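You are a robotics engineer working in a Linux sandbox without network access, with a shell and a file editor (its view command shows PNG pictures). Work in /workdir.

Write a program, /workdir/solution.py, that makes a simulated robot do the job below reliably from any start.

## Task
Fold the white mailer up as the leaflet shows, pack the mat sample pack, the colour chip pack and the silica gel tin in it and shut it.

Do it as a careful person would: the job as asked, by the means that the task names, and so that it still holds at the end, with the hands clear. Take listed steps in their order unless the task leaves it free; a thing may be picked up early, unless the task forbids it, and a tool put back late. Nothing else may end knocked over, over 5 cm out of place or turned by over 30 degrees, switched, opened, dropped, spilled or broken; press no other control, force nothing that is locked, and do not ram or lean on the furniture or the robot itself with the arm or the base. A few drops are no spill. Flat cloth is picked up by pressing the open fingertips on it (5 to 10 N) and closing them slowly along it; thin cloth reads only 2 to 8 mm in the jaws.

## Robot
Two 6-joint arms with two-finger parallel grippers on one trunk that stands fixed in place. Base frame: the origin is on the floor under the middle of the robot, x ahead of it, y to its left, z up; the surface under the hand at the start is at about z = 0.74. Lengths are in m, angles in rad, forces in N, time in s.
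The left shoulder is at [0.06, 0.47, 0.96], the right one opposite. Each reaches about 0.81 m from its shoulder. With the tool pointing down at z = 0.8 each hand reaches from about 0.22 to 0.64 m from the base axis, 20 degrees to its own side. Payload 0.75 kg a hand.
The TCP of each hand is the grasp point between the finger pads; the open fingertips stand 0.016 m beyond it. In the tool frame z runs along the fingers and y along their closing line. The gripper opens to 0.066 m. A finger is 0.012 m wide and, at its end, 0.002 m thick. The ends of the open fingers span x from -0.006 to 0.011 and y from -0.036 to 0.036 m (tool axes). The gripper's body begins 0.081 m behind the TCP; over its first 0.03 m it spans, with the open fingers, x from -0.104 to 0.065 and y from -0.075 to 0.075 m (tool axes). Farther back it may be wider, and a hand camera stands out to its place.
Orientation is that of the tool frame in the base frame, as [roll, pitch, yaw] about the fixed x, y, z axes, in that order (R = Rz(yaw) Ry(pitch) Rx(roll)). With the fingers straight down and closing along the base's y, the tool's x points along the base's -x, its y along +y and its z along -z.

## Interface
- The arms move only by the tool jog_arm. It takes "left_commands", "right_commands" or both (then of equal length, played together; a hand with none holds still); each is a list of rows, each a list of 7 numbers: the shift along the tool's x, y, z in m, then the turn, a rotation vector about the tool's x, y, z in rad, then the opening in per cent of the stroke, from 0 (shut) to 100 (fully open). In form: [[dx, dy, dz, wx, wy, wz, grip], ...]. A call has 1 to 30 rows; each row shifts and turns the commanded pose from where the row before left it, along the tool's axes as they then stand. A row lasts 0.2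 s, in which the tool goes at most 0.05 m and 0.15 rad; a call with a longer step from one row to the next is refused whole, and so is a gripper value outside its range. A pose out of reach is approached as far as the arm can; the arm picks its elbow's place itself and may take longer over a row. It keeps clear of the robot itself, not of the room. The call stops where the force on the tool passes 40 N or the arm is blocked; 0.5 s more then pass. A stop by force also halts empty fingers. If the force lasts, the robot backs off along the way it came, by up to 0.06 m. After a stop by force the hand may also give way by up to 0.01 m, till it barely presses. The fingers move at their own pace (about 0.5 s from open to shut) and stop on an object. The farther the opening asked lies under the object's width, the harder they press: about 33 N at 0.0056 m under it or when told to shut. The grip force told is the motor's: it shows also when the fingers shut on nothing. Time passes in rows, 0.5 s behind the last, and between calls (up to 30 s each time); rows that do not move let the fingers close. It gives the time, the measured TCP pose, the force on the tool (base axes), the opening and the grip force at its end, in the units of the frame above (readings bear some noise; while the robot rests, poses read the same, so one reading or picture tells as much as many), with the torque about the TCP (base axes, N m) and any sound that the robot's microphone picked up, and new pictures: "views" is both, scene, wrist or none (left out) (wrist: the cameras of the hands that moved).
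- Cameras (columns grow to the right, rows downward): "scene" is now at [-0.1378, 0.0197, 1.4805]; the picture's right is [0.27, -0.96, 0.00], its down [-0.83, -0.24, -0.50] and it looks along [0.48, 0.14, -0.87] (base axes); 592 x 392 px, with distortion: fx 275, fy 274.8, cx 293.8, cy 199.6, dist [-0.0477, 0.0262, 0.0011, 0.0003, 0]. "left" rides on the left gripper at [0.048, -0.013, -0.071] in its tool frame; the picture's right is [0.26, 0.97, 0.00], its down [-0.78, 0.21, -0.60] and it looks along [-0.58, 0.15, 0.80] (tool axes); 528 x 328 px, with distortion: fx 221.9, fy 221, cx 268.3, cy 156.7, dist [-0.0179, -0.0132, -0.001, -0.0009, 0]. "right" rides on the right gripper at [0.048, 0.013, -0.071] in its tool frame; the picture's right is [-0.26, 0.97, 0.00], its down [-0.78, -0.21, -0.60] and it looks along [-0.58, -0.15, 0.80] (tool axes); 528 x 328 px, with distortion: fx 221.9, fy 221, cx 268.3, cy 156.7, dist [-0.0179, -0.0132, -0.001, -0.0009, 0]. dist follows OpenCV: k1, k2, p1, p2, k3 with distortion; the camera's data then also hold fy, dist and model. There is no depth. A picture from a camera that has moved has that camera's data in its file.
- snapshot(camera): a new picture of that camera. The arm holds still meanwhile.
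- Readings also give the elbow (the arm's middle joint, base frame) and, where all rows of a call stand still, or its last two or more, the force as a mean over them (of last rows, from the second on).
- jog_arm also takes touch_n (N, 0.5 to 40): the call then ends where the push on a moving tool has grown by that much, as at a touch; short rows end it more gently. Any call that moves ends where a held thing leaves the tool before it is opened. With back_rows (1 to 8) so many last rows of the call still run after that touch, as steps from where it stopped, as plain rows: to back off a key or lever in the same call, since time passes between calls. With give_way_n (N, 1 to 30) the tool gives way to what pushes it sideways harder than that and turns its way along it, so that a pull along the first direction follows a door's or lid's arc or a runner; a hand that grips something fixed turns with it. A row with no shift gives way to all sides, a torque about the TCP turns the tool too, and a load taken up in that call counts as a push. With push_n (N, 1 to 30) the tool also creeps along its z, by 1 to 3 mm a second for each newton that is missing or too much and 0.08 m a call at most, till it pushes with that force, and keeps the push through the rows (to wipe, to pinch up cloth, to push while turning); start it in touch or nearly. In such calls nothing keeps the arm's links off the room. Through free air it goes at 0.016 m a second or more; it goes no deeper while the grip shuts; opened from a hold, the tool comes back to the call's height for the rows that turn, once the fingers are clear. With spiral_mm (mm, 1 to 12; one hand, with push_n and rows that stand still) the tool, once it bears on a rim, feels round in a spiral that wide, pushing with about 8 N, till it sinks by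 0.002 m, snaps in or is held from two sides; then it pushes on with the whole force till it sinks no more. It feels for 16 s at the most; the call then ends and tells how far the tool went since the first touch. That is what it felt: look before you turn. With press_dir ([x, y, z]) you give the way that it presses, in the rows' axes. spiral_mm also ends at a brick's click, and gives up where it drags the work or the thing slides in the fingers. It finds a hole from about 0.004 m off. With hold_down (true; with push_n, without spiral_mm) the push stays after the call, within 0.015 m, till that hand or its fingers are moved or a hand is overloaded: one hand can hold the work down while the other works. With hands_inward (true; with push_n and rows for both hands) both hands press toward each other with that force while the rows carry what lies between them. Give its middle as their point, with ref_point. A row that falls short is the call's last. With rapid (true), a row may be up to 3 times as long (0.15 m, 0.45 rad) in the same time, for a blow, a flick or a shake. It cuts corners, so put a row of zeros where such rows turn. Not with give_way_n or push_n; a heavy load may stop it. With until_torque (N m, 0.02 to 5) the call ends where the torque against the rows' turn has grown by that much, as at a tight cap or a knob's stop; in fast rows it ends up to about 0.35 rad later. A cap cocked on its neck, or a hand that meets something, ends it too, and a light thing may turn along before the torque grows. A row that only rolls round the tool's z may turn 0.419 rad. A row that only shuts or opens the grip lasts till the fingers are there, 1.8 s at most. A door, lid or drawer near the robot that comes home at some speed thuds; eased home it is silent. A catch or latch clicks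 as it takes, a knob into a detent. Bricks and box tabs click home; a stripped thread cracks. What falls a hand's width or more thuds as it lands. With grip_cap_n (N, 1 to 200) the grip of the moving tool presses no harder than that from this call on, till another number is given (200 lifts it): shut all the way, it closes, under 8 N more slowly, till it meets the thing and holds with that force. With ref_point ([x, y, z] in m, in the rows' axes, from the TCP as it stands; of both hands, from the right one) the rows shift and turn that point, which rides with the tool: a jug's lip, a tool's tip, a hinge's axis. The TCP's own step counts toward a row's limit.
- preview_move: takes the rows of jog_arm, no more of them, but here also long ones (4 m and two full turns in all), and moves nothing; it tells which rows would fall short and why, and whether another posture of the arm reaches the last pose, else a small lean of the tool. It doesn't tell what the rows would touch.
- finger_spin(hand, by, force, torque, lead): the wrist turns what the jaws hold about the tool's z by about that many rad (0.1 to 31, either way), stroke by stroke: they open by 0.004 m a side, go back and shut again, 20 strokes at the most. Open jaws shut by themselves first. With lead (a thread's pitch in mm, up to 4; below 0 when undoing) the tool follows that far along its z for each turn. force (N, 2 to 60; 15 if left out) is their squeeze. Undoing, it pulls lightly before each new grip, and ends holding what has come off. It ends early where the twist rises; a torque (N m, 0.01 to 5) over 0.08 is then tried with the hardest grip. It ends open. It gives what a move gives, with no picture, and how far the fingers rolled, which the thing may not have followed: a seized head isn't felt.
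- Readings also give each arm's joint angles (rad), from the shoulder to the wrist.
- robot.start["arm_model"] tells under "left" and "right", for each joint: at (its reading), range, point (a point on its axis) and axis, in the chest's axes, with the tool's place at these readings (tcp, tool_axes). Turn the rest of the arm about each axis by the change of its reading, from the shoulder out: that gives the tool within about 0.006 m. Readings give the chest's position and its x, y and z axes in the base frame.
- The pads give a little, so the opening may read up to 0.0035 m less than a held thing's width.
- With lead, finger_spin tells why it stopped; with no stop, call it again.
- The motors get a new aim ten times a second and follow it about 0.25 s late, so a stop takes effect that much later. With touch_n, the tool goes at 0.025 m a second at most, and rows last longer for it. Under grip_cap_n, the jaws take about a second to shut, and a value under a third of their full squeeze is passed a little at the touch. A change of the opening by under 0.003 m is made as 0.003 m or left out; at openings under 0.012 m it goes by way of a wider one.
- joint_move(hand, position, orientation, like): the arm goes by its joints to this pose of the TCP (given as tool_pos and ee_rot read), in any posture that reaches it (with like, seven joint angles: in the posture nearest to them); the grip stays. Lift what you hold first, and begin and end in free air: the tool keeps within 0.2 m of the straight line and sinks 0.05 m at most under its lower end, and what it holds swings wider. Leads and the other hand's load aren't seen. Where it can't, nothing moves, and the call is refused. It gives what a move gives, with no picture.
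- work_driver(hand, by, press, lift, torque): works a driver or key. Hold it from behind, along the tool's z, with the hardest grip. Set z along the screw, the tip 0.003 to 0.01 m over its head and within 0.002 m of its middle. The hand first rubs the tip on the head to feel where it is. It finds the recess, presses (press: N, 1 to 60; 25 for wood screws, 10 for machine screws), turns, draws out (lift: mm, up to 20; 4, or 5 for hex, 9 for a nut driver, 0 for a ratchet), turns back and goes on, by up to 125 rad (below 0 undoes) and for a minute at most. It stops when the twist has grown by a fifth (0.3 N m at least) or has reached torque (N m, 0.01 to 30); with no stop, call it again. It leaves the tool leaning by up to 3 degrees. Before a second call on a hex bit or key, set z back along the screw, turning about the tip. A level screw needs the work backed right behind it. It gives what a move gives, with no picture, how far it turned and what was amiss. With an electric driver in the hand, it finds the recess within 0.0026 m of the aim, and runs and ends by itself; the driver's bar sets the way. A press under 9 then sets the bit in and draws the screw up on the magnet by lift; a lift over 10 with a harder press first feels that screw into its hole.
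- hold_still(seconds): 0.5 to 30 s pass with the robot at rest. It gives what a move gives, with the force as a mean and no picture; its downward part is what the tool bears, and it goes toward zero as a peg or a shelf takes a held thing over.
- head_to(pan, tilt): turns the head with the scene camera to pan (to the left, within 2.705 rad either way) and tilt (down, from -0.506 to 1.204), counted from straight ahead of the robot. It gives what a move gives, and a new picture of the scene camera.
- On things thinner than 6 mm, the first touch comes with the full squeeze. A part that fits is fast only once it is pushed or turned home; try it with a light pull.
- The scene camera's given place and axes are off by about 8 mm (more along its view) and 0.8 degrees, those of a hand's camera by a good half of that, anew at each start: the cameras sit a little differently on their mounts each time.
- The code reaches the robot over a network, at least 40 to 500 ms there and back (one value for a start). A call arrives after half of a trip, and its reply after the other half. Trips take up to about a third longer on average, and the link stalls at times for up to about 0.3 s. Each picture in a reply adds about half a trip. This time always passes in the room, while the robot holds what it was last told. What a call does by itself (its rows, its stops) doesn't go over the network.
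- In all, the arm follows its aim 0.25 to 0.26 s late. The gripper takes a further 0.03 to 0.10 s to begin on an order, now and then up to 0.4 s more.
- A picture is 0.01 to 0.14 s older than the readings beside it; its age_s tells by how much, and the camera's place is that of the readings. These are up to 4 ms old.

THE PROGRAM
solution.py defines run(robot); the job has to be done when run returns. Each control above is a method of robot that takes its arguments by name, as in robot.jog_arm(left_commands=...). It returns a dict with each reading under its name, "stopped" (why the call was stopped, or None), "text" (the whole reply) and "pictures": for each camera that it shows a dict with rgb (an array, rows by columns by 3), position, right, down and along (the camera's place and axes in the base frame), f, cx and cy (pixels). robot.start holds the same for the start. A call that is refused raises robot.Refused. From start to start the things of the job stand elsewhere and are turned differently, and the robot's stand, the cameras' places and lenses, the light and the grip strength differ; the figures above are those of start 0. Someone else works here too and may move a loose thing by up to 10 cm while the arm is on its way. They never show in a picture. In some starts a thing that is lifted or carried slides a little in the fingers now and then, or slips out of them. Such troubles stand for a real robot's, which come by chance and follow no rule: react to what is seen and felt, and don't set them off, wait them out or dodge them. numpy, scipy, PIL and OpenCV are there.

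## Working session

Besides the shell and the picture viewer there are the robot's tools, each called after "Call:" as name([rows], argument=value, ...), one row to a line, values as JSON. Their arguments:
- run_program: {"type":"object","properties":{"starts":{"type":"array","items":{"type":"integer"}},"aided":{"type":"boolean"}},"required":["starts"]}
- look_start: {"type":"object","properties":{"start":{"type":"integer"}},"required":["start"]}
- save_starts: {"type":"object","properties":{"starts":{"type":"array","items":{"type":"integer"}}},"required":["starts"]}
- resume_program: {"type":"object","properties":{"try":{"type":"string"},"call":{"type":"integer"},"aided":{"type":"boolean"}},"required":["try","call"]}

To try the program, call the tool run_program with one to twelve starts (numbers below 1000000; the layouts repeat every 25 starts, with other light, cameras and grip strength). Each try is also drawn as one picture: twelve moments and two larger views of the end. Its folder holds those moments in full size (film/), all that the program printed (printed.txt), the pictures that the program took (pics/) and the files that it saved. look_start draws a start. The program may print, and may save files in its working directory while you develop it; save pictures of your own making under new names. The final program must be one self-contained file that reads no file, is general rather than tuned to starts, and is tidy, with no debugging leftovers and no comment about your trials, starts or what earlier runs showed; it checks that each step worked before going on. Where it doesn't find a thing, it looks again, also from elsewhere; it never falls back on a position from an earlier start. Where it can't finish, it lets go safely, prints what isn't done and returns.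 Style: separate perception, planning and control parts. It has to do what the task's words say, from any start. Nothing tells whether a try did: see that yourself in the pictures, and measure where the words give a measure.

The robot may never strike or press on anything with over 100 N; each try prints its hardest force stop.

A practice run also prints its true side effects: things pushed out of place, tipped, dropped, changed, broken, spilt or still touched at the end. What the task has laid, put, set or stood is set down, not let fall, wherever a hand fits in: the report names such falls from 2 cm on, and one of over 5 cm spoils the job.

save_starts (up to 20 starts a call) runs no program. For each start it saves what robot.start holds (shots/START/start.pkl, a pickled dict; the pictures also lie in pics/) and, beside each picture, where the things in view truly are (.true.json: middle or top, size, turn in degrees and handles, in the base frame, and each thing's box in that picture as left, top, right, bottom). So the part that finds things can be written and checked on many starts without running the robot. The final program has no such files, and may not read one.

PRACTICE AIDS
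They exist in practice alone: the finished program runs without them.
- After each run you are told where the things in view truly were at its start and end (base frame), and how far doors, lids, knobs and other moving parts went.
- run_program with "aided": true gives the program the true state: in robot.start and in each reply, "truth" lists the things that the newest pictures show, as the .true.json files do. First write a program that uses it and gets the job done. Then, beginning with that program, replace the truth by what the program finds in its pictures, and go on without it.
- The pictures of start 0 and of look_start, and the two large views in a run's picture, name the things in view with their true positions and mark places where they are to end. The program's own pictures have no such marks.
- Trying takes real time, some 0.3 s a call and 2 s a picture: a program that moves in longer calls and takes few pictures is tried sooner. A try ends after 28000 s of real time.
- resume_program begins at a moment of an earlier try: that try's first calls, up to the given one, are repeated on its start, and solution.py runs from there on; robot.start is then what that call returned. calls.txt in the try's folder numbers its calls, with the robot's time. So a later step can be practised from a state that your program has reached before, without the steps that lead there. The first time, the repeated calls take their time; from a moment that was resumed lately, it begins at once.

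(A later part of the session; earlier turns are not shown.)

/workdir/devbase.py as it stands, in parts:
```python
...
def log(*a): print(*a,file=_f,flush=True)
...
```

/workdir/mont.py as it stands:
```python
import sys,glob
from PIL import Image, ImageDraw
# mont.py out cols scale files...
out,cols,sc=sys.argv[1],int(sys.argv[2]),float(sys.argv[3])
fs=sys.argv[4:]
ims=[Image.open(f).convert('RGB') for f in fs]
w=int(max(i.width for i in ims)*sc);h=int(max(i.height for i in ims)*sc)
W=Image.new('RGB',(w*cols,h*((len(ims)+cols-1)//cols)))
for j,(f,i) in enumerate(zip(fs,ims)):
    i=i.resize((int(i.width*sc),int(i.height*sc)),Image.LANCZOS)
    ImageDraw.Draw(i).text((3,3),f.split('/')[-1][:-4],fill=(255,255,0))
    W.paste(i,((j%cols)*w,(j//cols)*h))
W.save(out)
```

```bash
cd /workdir; d=$(ls -d runs/* | tail -1); ls $d; cat $d/log.txt
```

```text
calls.txt
film
film.png
log.pkl
log.txt
pics
printed.txt
solution.py
1 l [ 300.  400. 1000.] err [ 2.2 -0.8 -1.5] [ 0.  -0.3  0.2] F [3.1, -1.3, 1.0] 
2 r [ 400. -200.  850.] err [1.8 2.1 5.6] [ 0.6 -0.2 -0.2] F [0.3, 0.4, 1.0] 
3 r [ 400. -200.  850.] err [1.7 2.2 5.1] [ 0.6 -0.2 -0.2] F [0.2, 1.1, 1.6] 
4 r [ 400. -200.  850.] err [1.8 2.3 4.7] [ 0.6 -0.2 -0.2] F [0.7, 0.6, 2.1] 
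5 r [ 400. -200.  850.] err [1.6 2.2 4.5] [ 0.6 -0.2 -0.2] F [1.3, 0.2, 0.9] 
6 r [ 402. -200.  850.] err [-0.7  1.8  3.1] [0.5 0.  0. ] F [-2.5, -1.4, -0.4] 
7 r [ 404. -200.  850.] err [-2.6  0.8  1.2] [ 0.3  0.2 -0. ] F [-3.0, -2.6, 0.2] 
8 r [ 406. -200.  850.] err [-2.9  0.9  1. ] [ 0.3  0.2 -0. ] F [-3.7, -2.7, -0.4] 
9 r [ 408. -200.  850.] err [-2.6  0.6  1.4] [ 0.3  0.2 -0. ] F [-3.6, -1.5, 0.0] 
10 r [ 410. -200.  850.] err [-2.5  0.6  1.2] [ 0.4  0.2 -0. ] F [-3.5, -3.4, 0.0] 
11 r [ 408. -200.  850.] err [-0.4  0.7  1.3] [ 0.4  0.2 -0. ] F [-0.5, -0.7, 0.3] 
12 r [ 406. -200.  850.] err [1.6 0.7 1. ] [ 0.4  0.2 -0. ] F [1.7, 1.1, 1.4] 
13 r [ 404. -200.  850.] err [2.1 1.4 0.1] [0.3 0.2 0. ] F [2.6, 1.8, 1.0] 
14 r [ 402. -200.  850.] err [ 0.4  0.4 -2.7] [ 0.   0.6 -0. ] F [3.8, 3.2, -1.0] 
15 r [ 400. -200.  850.] err [-0.3  0.9 -4.3] [-0.1  0.7  0.1] F [3.9, 2.8, -0.5] 
16 r [ 400. -198.  850.] err [-1.1 -0.2 -4.5] [-0.1  0.7  0.1] F [0.8, 1.5, -0.9] 
17 r [ 400. -196.  850.] err [-2.1 -0.9 -4.3] [-0.1  0.7  0.1] F [0.2, -0.3, -1.3] 
18 r [ 400. -194.  850.] err [-2.8 -1.7 -3.6] [-0.1  0.7  0.1] F [-2.0, -2.0, -1.8] 
19 r [ 400. -192.  850.] err [-2.3 -2.1 -2.6] [0.  0.6 0.1] F [-2.5, -1.2, -0.6] 
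20 r [ 400. -190.  850.] err [-1.6 -1.7 -0.4] [0.2 0.4 0.1] F [-1.9, -1.9, 0.2] 
21 r [ 400. -192.  850.] err [-1.5  0.5 -0.2] [0.2 0.4 0.1] F [-0.2, -1.0, 0.2] 
22 r [ 400. -194.  850.] err [-1.4  2.5 -0.2] [0.2 0.4 0.1] F [0.4, -0.5, 0.0] 
23 r [ 400. -196.  850.] err [-0.1  3.1 -0.3] [0.2 0.4 0. ] F [1.8, 2.2, 0.0] 
24 r [ 400. -198.  850.] err [ 0.2  3.1 -1.1] [0.1 0.5 0.1] F [2.9, 1.4, -0.2] 
25 r [ 400. -200.  850.] err [-1.1  2.4 -3.4] [-0.1  0.7  0.1] F [3.9, 3.4, -1.1] 
26 r [ 400. -200.  852.] err [-1.1  2.2 -5.4] [-0.1  0.7 -0. ] F [2.2, 1.9, -1.5] 
27 r [ 400. -200.  854.] err [-1.3  1.9 -6.1] [-0.1  0.7 -0. ] F [2.5, 3.2, -1.6] 
28 r [ 400. -200.  856.] err [-2.1  1.1 -6.8] [-0.2  0.9 -0. ] F [2.1, 1.8, -1.5] 
29 r [ 400. -200.  858.] err [-2.6  1.  -8.4] [-0.3  1.1 -0. ] F [2.1, 1.4, -2.9] 
30 r [ 400. -200.  860.] err [-3.5 -0.3 -9. ] [-0.5  1.3  0. ] F [0.0, 0.9, -2.9] 
31 r [ 400. -200.  858.] err [-3.3 -0.2 -6.7] [-0.4  1.2  0. ] F [0.6, 0.6, -1.4] 
32 r [ 400. -200.  856.] err [-2.9  0.3 -4.5] [-0.3  1.1  0. ] F [0.3, 0.3, -1.0] 
33 r [ 400. -200.  854.] err [-1.4  1.2 -2.2] [-0.   0.7  0. ] F [1.9, 1.7, -1.3] 
34 r [ 400. -200.  852.] err [-0.9  1.5 -0.2] [ 0.1  0.5 -0. ] F [1.2, 1.8, -0.1] 
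35 r [ 400. -200.  850.] err [-0.3  1.8  1.3] [ 0.3  0.3 -0. ] F [1.7, 2.4, 0.3] 
time 9.914676666259766
37 r [ 360.   40. 1000.] err [ 0.3 -1.3  1.2] [-0.1 -0.  -0.2] F [-3.6, -7.8, -1.9] 
38 r [300. -60. 920.] err [ 1.9  0.8 -5.4] [-0.8  0.3 -0.3] F [1.0, 5.0, -0.8] 
39 r [300. 140. 920.] err [  2.  -32.   -0.1] [-0.4 -0.1  0.1] F [-0.7, -3.4, 0.4] 
40 r [480.  40. 920.] err [  4.  -35.3 -13.9] [-1.2  0.9 -0.7] F [4.6, 6.7, -0.5] 
41 r [380. -60. 920.] err [46.1 15.5 -8.8] [ -1.   -0.1 -43. ] F [3.8, 5.1, -1.2] 
42 r [380. -60. 850.] err [46.3 16.5 36.9] [ -8.4   3.1 -42.8] F [-0.1, 1.4, 0.7] 
43 r [ 350. -160.  850.] err [ 70.8 116.8  33. ] [-23.3 -56.5 131.8] F [0.8, 2.9, 0.4] 
44 r [320. -10. 900.] err [ 91.4 -48.7 -35. ] [  51.8   28.2 -129.1] F [4.0, 4.5, -1.5] 
45 r [ 300. -400. 1000.] err [-196.   571.4  -10.8] [  53.6   27.9 -128.2] F [0.2, -5.8, -0.8] 
46 l [ 360.   40. 1000.] err [-18.9 127.3  -2.2] [ 18.6   0.4 -58.9] F [-1.8, 2.6, -0.5] 
47 l [300. 140. 920.] err [106.5 141.7  39.1] [ 18.6   0.2 -59.2] F [1.3, -1.4, 0.1] 
48 l [300. -60. 920.] err [ 12.4 291.    7.3] [ 19.2   0.3 -59.8] F [2.9, -2.7, 0.1] 
49 l [480.  40. 920.] err [ 5.9 83.9  7.4] [ 18.6   0.2 -59.1] F [-2.9, 2.0, -0.8] 
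50 l [380. 140. 920.] err [143.5 114.3  54.8] [ 18.3  -0.7 -59.1] F [-3.2, 1.1, 1.0] 
51 l [380. 140. 850.] err [143.7 118.3 106.7] [ 34.5  -9.2 -59. ] F [-2.4, 0.0, -0.4] 
52 l [350. 240. 850.] err [214.3  64.9 137.3] [  22.4  -17.6 -115.3] F [5.9, -2.7, 1.8] 
53 l [320.  90. 900.] err [243.7 214.9  87.7] [-32.5  -3.7 149.9] F [5.1, -2.2, -0.2] 
54 l [ 300.  400. 1000.] err [ 259.3 -100.7  -11.7] [-31.8  -3.2 149.6] F [3.5, -0.3, -1.0] 
time 26.00152039527893
55 l [400.   0. 860.] err [163.  307.3 129. ] [62.9 31.2 61.4] F [5.2, -1.3, 1.4] 
56 r [400.  -0. 970.] err [ -57.4 -139.8 -110.7] [  53.    27.7 -129. ] F [0.3, 3.5, -1.7] 
57 l [400.   0. 860.] err [162.5 307.3 128.6] [62.7 31.3 61.5] F [4.0, -0.6, -0.5] 
59 l [400.   0. 860.] err [162.3 307.1 128.6] [ 88.8 -40.4  -0.7] F [5.5, -2.5, 0.9] 
61 r [ 400.   60. 1040.] err [ -49.9 -279.5 -138.7] [  53.2   28.1 -129.3] F [0.6, 2.7, -1.3] 
62 l [400.   0. 860.] err [161.2 307.2 128.8] [ 88.4 -39.9  -0.6] F [2.0, -1.6, -1.1] 
64 l [400.   0. 860.] err [161.2 307.2 129.2] [ 88.4 -40.   -0.5] F [3.2, -0.2, -1.3] 
66 r [ 300. -300. 1040.] err [-142.8  379.8  -30.3] [  53.3   27.8 -128.5] F [0.7, -6.2, -0.8] 
67 l [350. 300. 900.] err [ 26.8  10.2 337.4] [ 88.6 -40.4   0.2] F [3.3, -3.0, 0.5] 
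68 r [660. 100. 950.] err [-444.2 -195.2 -110. ] [ 64.1  37.  -67.5] F [1.8, 5.6, -1.5] 
69 l [350. 300. 900.] err [ 26.3  10.6 337.9] [ 88.8 -40.4   0.3] F [2.0, -3.2, -0.6] 
70 r [ 300. -300. 1040.] err [ -85.9  204.2 -200.5] [-35.7   7.   81.4] F [1.0, 6.0, -1.8] 
71 l [ 620.  140. 1000.] err [-53.9   2.1 210.8] [124.7 -23.5  -5.7] F [-0.1, -0.5, 1.4] 
72 l [ 680.  140. 1000.] err [-57.8 -15.2 208.9] [125.1 -23.3  -6.2] F [-3.7, 2.4, -1.4] 
73 l [680. 120. 940.] err [-29.4  60.1 273.4] [125.5 -22.   -7.8] F [0.6, -1.4, -1.6] 
74 r [ 350. -300.  800.] err [-135.9  202.9   40.7] [-35.8   7.1  81.3] F [0.6, -0.4, -0.7] 
75 r [ 350. -300.  740.] err [-135.1  200.9   98.7] [-36.    7.2  81.3] F [-0.7, -0.5, -0.5] stopped in row 1 (right hand): the force on the tool changed by as much as was asked; the commanded pose now lies on the row's line, as far along as the tool got
clock: 109.0
left_tool_pos: [0.6499, 0.1794, 1.2154]
left_ee_rot: [-1.733, 0.628, -2.232]
left_contact_force: [-1.3, 0.3, -0.7]
left_torque: [-0.02, -0.02, 0.0]
left_opening: 0.066
left_grasp_force: 0.1
left_joint angles: [0.412, 0.363, 0.0, 1.134, 0.648, 0.257, 0.283]
left_elbow: [0.208, 0.405, 1.2191]
right_tool_pos: [0.2149, -0.0991, 0.8387]
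right_ee_rot: [-2.764, -0.459, -1.766]
right_contact_force: [-0.7, -0.5, -0.5]
right_torque: [-0.01, -0.01, 0.04]
right_opening: 0.0
right_grasp_force: 23.1
right_joint angles: [1.361, 0.627, 0.0, 1.517, -0.386, 1.461, 0.031]
right_elbow: [0.1059, -0.2509, 1.1679]
right joints allow a turn about the tool's z of: [2.967, -2.967]
chest position: [-0.0001, -0.0, 0.96]
chest axes: [[1.0, 0.0, 0.0], [0.0, 1.0, 0.0], [0.0, 0.0, 1.0]]
head pan, tilt: [-0.002, 1.0]
stopped in row 1 (right hand): the force on the tool changed by as much as was asked; the commanded pose now lies on the row's line, as far along as the tool got
76 r [ 350. -300.  740.] err [-135.1  201.    98.8] [-36.    7.2  81.3] F [1.7, 1.0, -1.5] 
77 r [ 350. -300.  750.] err [-136.7  203.    93.6] [-36.1   7.4  81.1] F [-0.7, -1.7, -2.4] 
78 r [ 350. -300.  760.] err [-139.8  208.    91.2] [-36.2   7.4  81.3] F [-0.5, -1.8, -1.0] 
time 41.10095453262329
```

```bash
cd /workdir; python3 -c "
import pickle
L=pickle.load(open('runs/004_start7/log.pkl','rb'))
base=set(L[1].keys())
for i in [37,38,39,40,41,42,43,44,46,47,52]:
    r=L[i]; print(i,r['right_joint angles'],r['left_joint angles'],[l for l in r['text'].split('\n') if not l.startswith(('clock','left_','right_','chest','head'))], set(r.keys())-base)
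print(L[37]['right_tool_pos'],L[37]['right_ee_rot'],L[37]['pictures']['right']['position'], L[37]['truth'][0])
import numpy as np
for i in range(25):
    d=pickle.load(open(f'shots/{i}/start.pkl','rb'))
    print(i,d['arm_model']['left']['point'][1],d['chest position'],d['pictures']['scene']['position'],d['pictures']['scene']['f'],d['pictures']['scene']['rgb'].shape,d['pictures']['left']['f'],d['pictures']['left']['rgb'].shape,d['left_tool_pos'],d['right_tool_pos'])
"
```

```text
37 [1.222, 0.721, 0.0, 0.787, -0.578, 1.429, -1.894] [0.288, -0.34, 0.0, 2.129, -0.002, 1.351, 0.288] ["right joints allow a turn about the tool's z of: [4.887, -1.047]"] {"right joints allow a turn about the tool's z of"}
38 [1.271, 0.38, 0.0, 1.667, -0.693, 1.031, -1.522] [0.288, -0.34, 0.0, 2.129, -0.002, 1.351, 0.288] ["right joints allow a turn about the tool's z of: [4.538, -1.396]"] {"right joints allow a turn about the tool's z of"}
39 [1.354, 1.14, 0.0, 0.258, -0.599, 1.595, -1.852] [0.288, -0.34, 0.0, 2.129, -0.002, 1.351, 0.288] ['right hand out of reach, approached as far as the arm can: row 5 (row 5: the arm is stretched; short by 0.031 m and 0.0 rad)', "right joints allow a turn about the tool's z of: [4.887, -1.222]"] {'right hand out of reach, approached as far as the arm can', "right joints allow a turn about the tool's z of"}
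40 [0.993, 0.906, 0.0, 0.754, -0.545, 1.203, -2.016] [0.288, -0.34, 0.0, 2.129, -0.002, 1.351, 0.288] ["right joints allow a turn about the tool's z of: [5.061, -1.047]"] {"right joints allow a turn about the tool's z of"}
41 [0.873, 0.433, 0.0, 1.592, -0.072, 0.524, -3.04] [0.288, -0.34, 0.0, 2.129, -0.002, 1.351, 0.288] ['right hand out of reach, approached as far as the arm can: row 8 (row 8: joint 6 at its end (1 is at the shoulder); short by 0.01 m and 0.122 rad)', "right joints allow a turn about the tool's z of: [6.109, 0.0]"] {'right hand out of reach, approached as far as the arm can', "right joints allow a turn about the tool's z of"}
42 [0.876, 0.431, 0.0, 1.808, -0.546, 0.086, -2.562] [0.288, -0.34, 0.0, 2.129, -0.002, 1.351, 0.288] ["right hand out of reach, approached as far as the arm can: row 2 (row 2: the arm can't take that pose from this posture; short by 0.007 m and 0.035 rad)", "right joints allow a turn about the tool's z of: [5.76, -0.698]"] {'right hand out of reach, approached as far as the arm can', "right joints allow a turn about the tool's z of"}
43 [0.876, 0.431, 0.0, 1.822, -0.33, 0.065, -2.854] [0.288, -0.342, 0.0, 2.129, -0.002, 1.351, 0.288] ['right hand out of reach, approached as far as the arm can: row 1 (row 1: joint 6 at its end (1 is at the shoulder); short by 0.002 m and 0.052 rad)', "right joints allow a turn about the tool's z of: [6.283, -0.175]"] {'right hand out of reach, approached as far as the arm can', "right joints allow a turn about the tool's z of"}
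44 [0.864, 0.426, 0.0, 1.901, -0.319, 0.009, -2.683] [0.288, -0.342, 0.0, 2.129, -0.002, 1.351, 0.288] ["right hand out of reach, approached as far as the arm can: row 2 (row 2: the arm can't take that pose from this posture; short by 0.006 m and 0.052 rad)", "right joints allow a turn about the tool's z of: [6.109, -2.967]"] {'right hand out of reach, approached as far as the arm can', "right joints allow a turn about the tool's z of"}
46 [1.67, 0.688, 0.0, 0.981, -0.717, 0.974, -1.937] [0.904, -0.086, 0.0, 1.969, -0.239, 0.784, 3.054] ['left hand out of reach, approached as far as the arm can: row 17 (row 17: joint 6 at its end (1 is at the shoulder); short by 0.008 m and 0.07 rad)', "left joints allow a turn about the tool's z of: [6.109, 0.0]"] {'left hand out of reach, approached as far as the arm can'}
47 [1.67, 0.688, 0.0, 0.981, -0.717, 0.974, -1.937] [0.476, -0.11, 0.0, 2.136, 0.079, 0.599, 2.438] ["left joints allow a turn about the tool's z of: [5.411, -0.524]"] set()
52 [1.67, 0.693, 0.0, 0.97, -0.712, 0.979, -1.944] [0.353, 0.34, 0.0, 1.41, -0.113, 0.986, 3.06] ['left hand out of reach, approached as far as the arm can: row 18 (row 18: joint 6 at its end (1 is at the shoulder); short by 0.003 m and 0.105 rad)', "left joints allow a turn about the tool's z of: [6.109, 0.0]"] {'left hand out of reach, approached as far as the arm can'}
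[0.3603, 0.0387, 1.0012] [3.14, -0.611, -0.003] [0.3592 0.0271 1.0874] {'name': 'white mailer', 'centre': [0.354, 0.041, 0.741], 'size': [0.196, 0.105, 0.003], 'yaw': -92.0, 'tilt': 0, 'foot_top_z': [0.74, 0.743]}
0 [0.06, 0.47, 0.0] [-0.0002, 0.0001, 0.96] [-0.1378  0.0197  1.4805] 275.0 (392, 592, 3) 221.9 (328, 528, 3) [0.4004, 0.2433, 0.9855] [0.275, -0.0872, 1.0539]
1 [0.06, 0.47, 0.0] [0.0001, -0.0001, 0.96] [-0.1433 -0.0167  1.4751] 235.4 (392, 592, 3) 221.9 (328, 528, 3) [0.3597, 0.2131, 1.0348] [0.3318, -0.1184, 1.0084]
2 [0.06, 0.47, 0.0] [-0.0002, -0.0, 0.9599] [-0.1407 -0.0095  1.476 ] 249.8 (392, 592, 3) 221.9 (328, 528, 3) [0.3474, 0.058, 0.9904] [0.3147, -0.1606, 1.0672]
3 [0.06, 0.47, 0.0] [-0.0001, 0.0001, 0.96] [-0.1272  0.0069  1.4894] 320.8 (392, 592, 3) 221.9 (328, 528, 3) [0.308, 0.3447, 1.0725] [0.353, 0.0078, 0.9803]
4 [0.06, 0.47, 0.0] [0.0001, -0.0001, 0.9598] [-0.1224  0.0165  1.4976] 300.9 (392, 592, 3) 221.9 (328, 528, 3) [0.4409, 0.3457, 0.9888] [0.2852, -0.0422, 1.0626]
5 [0.06, 0.47, 0.0] [0.0002, -0.0001, 0.9601] [-0.1225 -0.0076  1.4956] 307.9 (392, 592, 3) 221.9 (328, 528, 3) [0.3669, 0.1984, 0.9875] [0.348, -0.0518, 0.9671]
6 [0.06, 0.47, 0.0] [-0.0002, 0.0001, 0.96] [-0.1292 -0.0241  1.4911] 272.4 (392, 592, 3) 221.9 (328, 528, 3) [0.3368, 0.1052, 1.0094] [0.4026, -0.2425, 0.9831]
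7 [0.06, 0.47, 0.0] [-0.0001, -0.0, 0.96] [-0.1392  0.0104  1.4774] 255.1 (392, 592, 3) 221.9 (328, 528, 3) [0.469, 0.3765, 0.9944] [0.2817, -0.0635, 1.0561]
8 [0.06, 0.47, 0.0] [-0.0002, 0.0001, 0.9599] [-0.1373 -0.0027  1.4785] 318.0 (392, 592, 3) 221.9 (328, 528, 3) [0.3733, 0.3555, 1.0737] [0.2825, -0.0566, 1.0614]
9 [0.06, 0.47, 0.0] [-0.0001, 0.0, 0.9598] [-0.1336  0.0117  1.4829] 237.8 (392, 592, 3) 221.9 (328, 528, 3) [0.3801, 0.1715, 0.9967] [0.3935, -0.1358, 0.9699]
10 [0.06, 0.47, 0.0] [-0.0, -0.0002, 0.9599] [-0.1228 -0.0062  1.4951] 317.8 (392, 592, 3) 221.9 (328, 528, 3) [0.3721, 0.188, 1.0029] [0.3376, -0.1009, 1.0243]
11 [0.06, 0.47, 0.0] [0.0, -0.0002, 0.96] [-0.13   -0.0224  1.4895] 251.5 (392, 592, 3) 221.9 (328, 528, 3) [0.412, 0.269, 0.9914] [0.2829, -0.0547, 1.0404]
12 [0.06, 0.47, 0.0] [0.0001, 0.0, 0.9599] [-0.1452  0.009   1.4724] 300.0 (392, 592, 3) 221.9 (328, 528, 3) [0.3205, 0.1496, 1.041] [0.2747, -0.0892, 1.0591]
13 [0.06, 0.47, 0.0] [0.0002, 0.0, 0.96] [-0.1367  0.0224  1.4824] 311.8 (392, 592, 3) 221.9 (328, 528, 3) [0.3049, 0.3262, 1.0489] [0.2875, 0.0097, 0.9967]
14 [0.06, 0.47, 0.0] [0.0001, -0.0001, 0.9599] [-0.126   0.0028  1.4905] 234.4 (392, 592, 3) 221.9 (328, 528, 3) [0.362, 0.2077, 1.0296] [0.2816, -0.0612, 1.0711]
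15 [0.06, 0.47, 0.0] [-0.0001, -0.0, 0.96] [-0.1185  0.0156  1.5038] 239.6 (392, 592, 3) 221.9 (328, 528, 3) [0.3654, 0.2684, 1.0211] [0.3506, -0.0369, 0.9842]
16 [0.06, 0.47, 0.0] [0.0001, 0.0, 0.9599] [-0.1347 -0.0144  1.4824] 239.2 (392, 592, 3) 221.9 (328, 528, 3) [0.2748, 0.0897, 1.0646] [0.3189, -0.1516, 1.027]
17 [0.06, 0.47, 0.0] [0.0002, -0.0, 0.9601] [-0.1235  0.0115  1.4949] 312.1 (392, 592, 3) 221.9 (328, 528, 3) [0.3288, 0.3429, 1.0456] [0.2872, 0.0121, 0.995]
18 [0.06, 0.47, 0.0] [-0.0, 0.0, 0.9602] [-0.124   0.0139  1.4947] 295.2 (392, 592, 3) 221.9 (328, 528, 3) [0.312, 0.166, 1.0457] [0.2797, -0.0697, 1.0559]
19 [0.06, 0.47, 0.0] [0.0001, -0.0002, 0.9601] [-0.1314  0.0203  1.4872] 277.8 (392, 592, 3) 221.9 (328, 528, 3) [0.3777, 0.3684, 1.0087] [0.352, 0.0121, 0.9731]
20 [0.06, 0.47, 0.0] [-0.0001, -0.0, 0.96] [-0.1274  0.0109  1.4897] 275.4 (392, 592, 3) 221.9 (328, 528, 3) [0.3636, 0.2045, 1.0046] [0.3332, -0.1145, 0.9785]
21 [0.06, 0.47, 0.0] [-0.0, 0.0002, 0.96] [-0.136  -0.0059  1.4798] 300.2 (392, 592, 3) 221.9 (328, 528, 3) [0.3695, 0.2511, 0.9776] [0.282, -0.06, 1.0267]
22 [0.06, 0.47, 0.0] [-0.0001, -0.0, 0.96] [-1.1730e-01 -1.0000e-04  1.5034e+00] 235.1 (392, 592, 3) 221.9 (328, 528, 3) [0.2799, 0.0698, 1.0536] [0.3547, -0.2189, 1.0172]
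23 [0.06, 0.47, 0.0] [0.0001, 0.0001, 0.96] [-0.1226  0.0088  1.4957] 241.2 (392, 592, 3) 221.9 (328, 528, 3) [0.3321, 0.1196, 1.023] [0.3892, -0.1482, 0.9752]
24 [0.06, 0.47, 0.0] [0.0002, 0.0001, 0.9602] [-0.1354  0.017   1.4821] 299.7 (392, 592, 3) 221.9 (328, 528, 3) [0.4289, 0.3187, 1.0304] [0.3482, -0.0512, 0.9949]
```

```bash
cd /workdir; cat > kin.py <<'EOF'
import numpy as np
from scipy.spatial.transform import Rotation as Rot

SIDE = {'left': 1.0, 'right': -1.0}
Q_MIN = np.array([-3.054, -1.815, 0.035, -3.054, -1.833, -3.054])
Q_MAX = np.array([3.054, 1.222, 3.107, 3.054, 2.199, 3.054])
UPPER, FOREARM, HAND = np.array([0.05955, 0.0, 0.3]), 0.3, 0.1998
FLANGE = np.array([[0, 0, 1.0], [0, 1.0, 0], [-1.0, 0, 0]])

def rot_x(a):
    c, s = np.cos(a), np.sin(a)
    return np.array([[1, 0, 0], [0, c, -s], [0, s, c]])
def rot_y(a):
    c, s = np.cos(a), np.sin(a)
    return np.array([[c, 0, s], [0, 1, 0], [-s, 0, c]])
def rot_z(a):
    c, s = np.cos(a), np.sin(a)
    return np.array([[c, -s, 0], [s, c, 0], [0, 0, 1]])
def shoulder(hand):
    return np.array([0.06, 0.47 * SIDE[hand], 0.96])
def forward(hand, q, full=False):
    m = -SIDE[hand]
    s = shoulder(hand)
    r1 = rot_z(m * q[0])
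    r2 = r1 @ rot_y(q[1])
    elbow = s + r2 @ UPPER
    r3 = r2 @ rot_y(q[2] - np.pi / 2)
    wrist = elbow + r3[:, 0] * FOREARM
    r4 = r3 @ rot_x(m * q[3])
    r5 = r4 @ rot_y(q[4])
    p = wrist + r5[:, 0] * HAND
    rot = r5 @ rot_x(m * q[5]) @ FLANGE
    if not full:
        return p, rot
    axes = np.array([m * r1[:, 2], r1[:, 1], r1[:, 1], m * r3[:, 0], r4[:, 1], m * r5[:, 0]])
    pts = np.array([s, s, elbow, wrist, wrist, wrist])
    return p, rot, axes, pts
def jacobian(hand, q):
    p, _, axes, pts = forward(hand, q, True)
    return np.vstack([np.cross(axes, p - pts).T, axes.T])
def inverse(hand, p, rot):
    """All joint solutions (elbow up) within the limits."""
    m = -SIDE[hand]
    w = p - rot[:, 2] * HAND - shoulder(hand)
    q1 = m * np.arctan2(w[1], w[0])
    r, d, lu = np.hypot(w[0], w[1]), np.linalg.norm(w), np.linalg.norm(UPPER)
    c = (lu ** 2 + d ** 2 - FOREARM ** 2) / (2 * lu * d)
    if abs(c) >= 1:
        return []
    up = np.arctan2(w[2], r) + np.arccos(c)
    q2 = np.arctan2(UPPER[2], UPPER[0]) - up
    q3 = np.pi / 2 - q2 - np.arctan2(w[2] - lu * np.sin(up), r - lu * np.cos(up))
    a = (rot_z(m * q1) @ rot_y(q2 + q3 - np.pi / 2)).T @ rot @ FLANGE.T
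    out = []
    for s in (1, -1):
        q5 = s * np.arccos(np.clip(a[0, 0], -1, 1))
        q4 = m * np.arctan2(s * a[1, 0], -s * a[2, 0])
        q6 = m * np.arctan2(s * a[0, 1], s * a[0, 2])
        q = np.array([q1, q2, q3, q4, q5, q6])
        if np.all(q > Q_MIN) and np.all(q < Q_MAX):
            out.append(q)
    return out
EOF
cat > t.py <<'EOF'
from kin import *
import pickle
np.set_printoptions(precision=3,suppress=True,linewidth=200)
L=pickle.load(open('runs/004_start7/log.pkl','rb'))
for i in [0,2,37,38,39,41,44,47,52,70]:
    for h in SIDE:
        r=L[i];q=np.delete(r[h+'_joint angles'],2);p,R=forward(h,q)
        P=np.array(r[h+'_tool_pos']);S=Rot.from_euler('xyz',r[h+'_ee_rot']).as_matrix()
        print(i,h,(p-P)*1000,np.degrees(Rot.from_matrix(R@S.T).as_rotvec()),[abs(x-q).max().round(3) for x in inverse(h,P,S)])
# stiffness from first 35 calls
import re
down=np.array([[-1,0,0],[0,1,0],[0,0,-1.]])
cm=[np.array([.4,-.2,.85])]*4
for ax in range(3):
    for sg in (1,-1):
        for i in range(5): cm.append(cm[-1]+np.eye(3)[ax]*0.002*sg)
E=[];T=[]
for k,c in enumerate(cm):
    r=L[2+k];h='right'
    P=np.array(r[h+'_tool_pos']);S=Rot.from_euler('xyz',r[h+'_ee_rot']).as_matrix()
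    q=inverse(h,P,S)[0];qc=inverse(h,c,down)[0]
    tau=jacobian(h,q).T@np.r_[r[h+'_contact_force'],r[h+'_torque']]
    E.append(q-qc);T.append(tau); print(k,(q-qc)*1000,tau)
E=np.array(E);T=np.array(T)
for j in range(6): print(j,np.polyfit(E[:,j],T[:,j],1))
EOF
python3 t.py; python3 mont.py v/a.png 3 1.1 runs/004_start7/pics/0{37,38,39,40,41,42}_right.png
```

```text
0 left [ 0.4    0.254 -0.124] [-0.02   0.028  0.051] [np.float64(0.002)]
0 right [-0.582  0.24   0.334] [0.061 0.011 0.151] [np.float64(0.001)]
2 left [-0.108  0.181 -0.142] [-0.01   0.11  -0.116] [np.float64(0.003)]
2 right [0.038 0.246 0.385] [ 0.039 -0.091  0.112] [np.float64(0.001)]
37 left [-0.157 -0.236 -0.057] [-0.01   0.11  -0.116] [np.float64(0.002)]
37 right [-0.259  0.153  0.093] [-0.055 -0.042  0.07 ] [np.float64(0.001), np.float64(3.142)]
38 left [-0.157 -0.136 -0.057] [-0.01   0.11  -0.116] [np.float64(0.002)]
38 right [-0.254  0.188  0.128] [ 0.023 -0.026  0.053] [np.float64(0.001), np.float64(3.142)]
39 left [-0.057 -0.136 -0.157] [-0.01   0.11  -0.116] [np.float64(0.002)]
39 right [ 0.611 -0.067 -0.491] [-0.051 -0.037 -0.059] [np.float64(0.017), np.float64(3.183)]
41 left [-0.057 -0.136 -0.157] [-0.01   0.053 -0.048] [np.float64(0.001)]
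41 right [ 0.012 -0.08  -0.998] [-0.046 -0.017  0.009] [np.float64(0.002)]
44 left [-0.131 -0.214  0.342] [ 0.083 -0.057 -0.048] [np.float64(0.002)]
44 right [ 0.093 -0.571 -0.602] [-0.068  0.067 -0.088] [np.float64(0.055), np.float64(3.195)]
47 left [ 0.114 -0.395  0.319] [-0.053 -0.06  -0.08 ] [np.float64(0.002)]
47 right [ 0.214 -0.276 -0.253] [-0.008 -0.007 -0.043] [np.float64(0.002), np.float64(3.143)]
52 left [-0.104 -0.642 -0.351] [ 0.006 -0.109 -0.108] [np.float64(3.142)]
52 right [-0.346  0.426 -0.331] [ 0.003 -0.083  0.128] [np.float64(0.001), np.float64(3.143)]
70 left [ 0.215  0.059 -0.056] [0.009 0.084 0.065] [np.float64(0.002)]
70 right [ 0.318 -0.492 -0.475] [-0.159 -0.049  0.044] [np.float64(0.002)]
0 [ -1.731  -6.927 -10.055   7.508   8.046  -2.03 ] [ 0.065 -0.386 -0.329 -0.023  0.003 -0.01 ]
1 [-1.408 -6.132 -9.457  7.511  6.65  -1.717] [ 0.351 -0.718 -0.643  0.094 -0.101 -0.03 ]
2 [-1.37  -5.062 -9.711  7.514  5.835 -1.687] [ 0.024 -0.938 -0.794 -0.01  -0.111 -0.01 ]
3 [-1.265 -5.34  -8.463  7.518  4.864 -1.59 ] [-0.256 -0.409 -0.534 -0.141 -0.126 -0.03 ]
4 [ 1.145 -6.676 -0.723  7.906  2.085 -3.561] [0.192 0.439 1.07  0.065 0.528 0.01 ]
5 [ 2.263 -6.999  7.262  7.33  -1.362 -0.964] [-0.095  0.253  1.271 -0.063  0.701  0.019]
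6 [ 2.847 -7.158  8.343  7.323 -2.27  -0.363] [ 0.106  0.578  1.636 -0.012  0.819 -0.031]
7 [ 1.865 -7.707  7.75   7.308 -1.105 -1.311] [ 0.476  0.327  1.253  0.141  0.671 -0.021]
8 [ 1.07  -7.053  7.449  8.936 -1.251 -2.919] [-0.224  0.424  1.613 -0.128  0.865 -0.011]
9 [-1.663 -2.368 -0.977  8.933  2.489 -5.646] [-0.108 -0.037  0.22  -0.05   0.17   0.   ]
10 [-4.456  2.576 -8.278  8.937  4.847 -8.448] [-0.068 -0.68  -0.918 -0.079 -0.247 -0.009]
11 [ -3.565   6.735 -11.893   8.029   4.893  -8.115] [-0.073 -0.686 -1.277 -0.073 -0.53  -0.009]
12 [-3.106 10.922 -8.068  8.325  5.562 -7.051] [ 0.108 -0.05  -1.45   0.028 -0.92  -0.04 ]
13 [-0.795 14.175 -7.298  7.268  3.537 -6.237] [-0.095 -0.247 -1.514 -0.05  -0.875 -0.009]
14 [-1.638 10.865 -0.872  7.304  0.405 -7.103] [ 0.321  0.122 -0.426  0.059 -0.404 -0.03 ]
15 [-1.458  7.104  4.76   7.347 -1.49  -6.942] [-0.136  0.487  0.258 -0.096 -0.078 -0.02 ]
16 [-1.868  2.94   9.126  7.375 -1.711 -7.353] [-0.116  1.016  1.378 -0.064  0.472 -0.01 ]
17 [-3.704  0.411  9.509  8.468 -1.607 -9.726] [ 0.285  0.501  1.053  0.107  0.474 -0.   ]
18 [-3.96  -4.048  8.518  8.42  -1.295 -9.907] [-0.124  0.111  0.804 -0.077  0.437  0.009]
19 [-0.236 -0.25   1.231  8.416  2.192 -6.175] [-0.283  0.005  0.235 -0.118  0.163  0.   ]
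20 [ 3.156  3.512 -5.204  8.415  4.867 -2.781] [-0.301  0.016  0.018 -0.088  0.016  0.02 ]
21 [  2.369   7.551 -11.717   8.403   7.365  -2.562] [ 0.239 -0.215 -0.897  0.104 -0.464  0.011]
22 [  2.11   11.134 -14.699   8.022   9.609  -3.64 ] [-0.302 -0.172 -0.978 -0.159 -0.539 -0.019]
23 [ 3.033 13.463 -9.615  7.301  6.543 -2.408] [ 0.11  -0.002 -1.471  0.025 -0.929 -0.019]
24 [ 2.665 16.547 -7.021  7.324  0.854 -0.604] [ 0.055  0.269 -0.717 -0.011 -0.637 -0.01 ]
25 [ 2.414 16.744 -4.591  7.308 -1.772 -0.83 ] [ 0.394  0.205 -1.057  0.135 -0.839  0.01 ]
26 [ 1.696 17.2   -2.567  8.352  0.13  -2.076] [ 0.069  0.256 -0.697  0.04  -0.643 -0.031]
27 [ 2.092 20.621 -2.091  8.688 -0.175 -2.039] [-0.057  0.86  -0.285 -0.085 -0.63  -0.04 ]
28 [ 1.275 19.692  1.904  8.059  0.986 -3.542] [ 0.313  1.069  0.409  0.119 -0.245 -0.011]
29 [ 1.095 15.676 -0.266  8.243  5.768 -3.802] [ 0.05   0.561  0.101 -0.001 -0.126 -0.009]
30 [ 1.272 12.143 -2.891  8.634  9.115 -3.618] [-0.02   0.48   0.196 -0.017  0.005  0.042]
31 [ 0.948  8.259 -5.373  8.152  6.891 -3.669] [ 0.06   0.379 -0.485  0.011 -0.42   0.001]
32 [ 0.841  4.38  -6.626  7.994  8.31  -2.883] [ 0.295 -0.097 -0.625  0.089 -0.328 -0.009]
33 [ 0.229  0.484 -5.892  8.78   5.856 -3.748] [ 0.373 -0.381 -1.027  0.127 -0.507 -0.02 ]
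0 [9.831 0.047]
1 [16.738  0.021]
2 [118.551   0.173]
3 [-21.664   0.167]
4 [-62.107   0.061]
5 [-0.395 -0.011]Traceback (most recent call last):
  File "/workdir/mont.py", line 6, in <module>
    ims=[Image.open(f).convert('RGB') for f in fs]
         ~~~~~~~~~~^^^
    fp = builtins.open(filename, "rb")
FileNotFoundError: [Errno 2] No such file or directory: 'runs/004_start7/pics/037_right.png'
```

```bash
cd /workdir; ls runs/004_start7/pics/*png | tr '\n' ' ' | sed 's/runs.004_start7.pics.//g'; python3 mont.py v/a.png 3 1.1 $(ls runs/004_start7/pics/*_right.png | sed -n 2,7p)
```

```text
000_left.png 000_right.png 000_scene.png 042_scene.png 043_right.png 045_right.png 046_right.png 047_right.png 049_right.png 050_right.png 051_right.png 052_right.png 055_left.png 057_left.png 058_left.png 059_left.png 060_left.png 062_left.png 063_left.png 065_left.png 068_right.png 068_scene.png 070_right.png 072_right.png 073_right.png 073_scene.png 075_right.png 078_right.png 082_right.png 082_scene.png 085_left.png 087_left.png 088_left.png 
```

View /workdir/v/a.png

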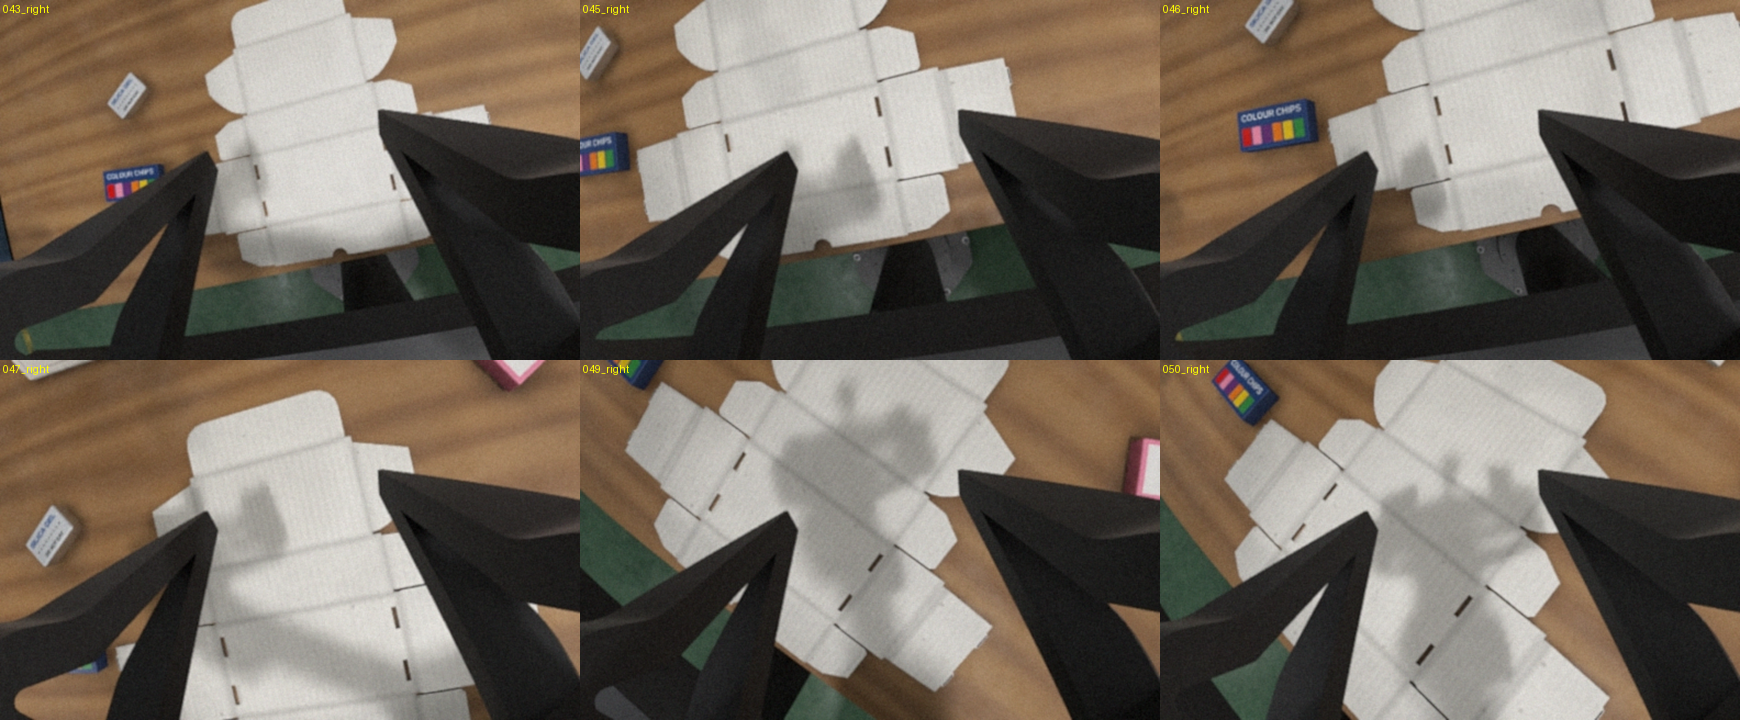

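```bash
cd /workdir; cat > dv.py <<'EOF'
import numpy as np, cv2, pickle
from kin import *
np.set_printoptions(precision=2,suppress=True,linewidth=200)
def cam_of(p):
    R=np.c_[p['right'],p['down'],p['along']]; u,_,vt=np.linalg.svd(R)
    return np.array(p['position'],float),u@vt
def proj(p,X,pose=None):
    c,R=pose or cam_of(p)
    Y=(X-c)@R; x=Y[...,0]/Y[...,2]; y=Y[...,1]/Y[...,2]
    k1,k2,p1,p2,k3=p['dist']; r2=np.minimum(x*x+y*y,3); g=1+k1*r2+k2*r2*r2
    xd=x*g+2*p1*x*y+p2*(r2+2*x*x); yd=y*g+p1*(r2+2*y*y)+2*p2*x*y
    return np.stack([p['f']*xd+p['cx'],p['fy']*yd+p['cy']],-1)
def rect(p,c,yaw,pose=None,res=0.0005,box=(-.25,.25,-.13,.29),z=0.743):
    xs=np.arange(box[0],box[1],res); ys=np.arange(box[3],box[2],-res)
    X,Y=np.meshgrid(xs,ys); P=np.stack([X,Y,0*X],-1)@rot_z(yaw).T+[c[0],c[1],z]
    uv=proj(p,P,pose).astype(np.float32)
    return cv2.remap(p['rgb'],uv[...,0],uv[...,1],cv2.INTER_CUBIC)
def save(n,im): cv2.imwrite('v/'+n+'.png',im[...,::-1])
EOF
cat > t.py <<'EOF'
from dv import *
L=pickle.load(open('runs/004_start7/log.pkl','rb'))
ims=[rect(L[i]['pictures']['right'],[.354,.041],np.radians(-91.7),res=0.0006) for i in (38,40,41,42)]
for im in ims:
    for x in range(-250,250,50): cv2.line(im,(int((x+250)/.6),0),(int((x+250)/.6),999),(255,0,0),1)
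    for y in range(-100,290,50): cv2.line(im,(0,int((290-y)/.6)),(999,int((290-y)/.6)),(255,0,0),1)
save('a',np.vstack([np.hstack(ims[:2]),np.hstack(ims[2:])]))
EOF
python3 t.py
```

```text
(no output)
```

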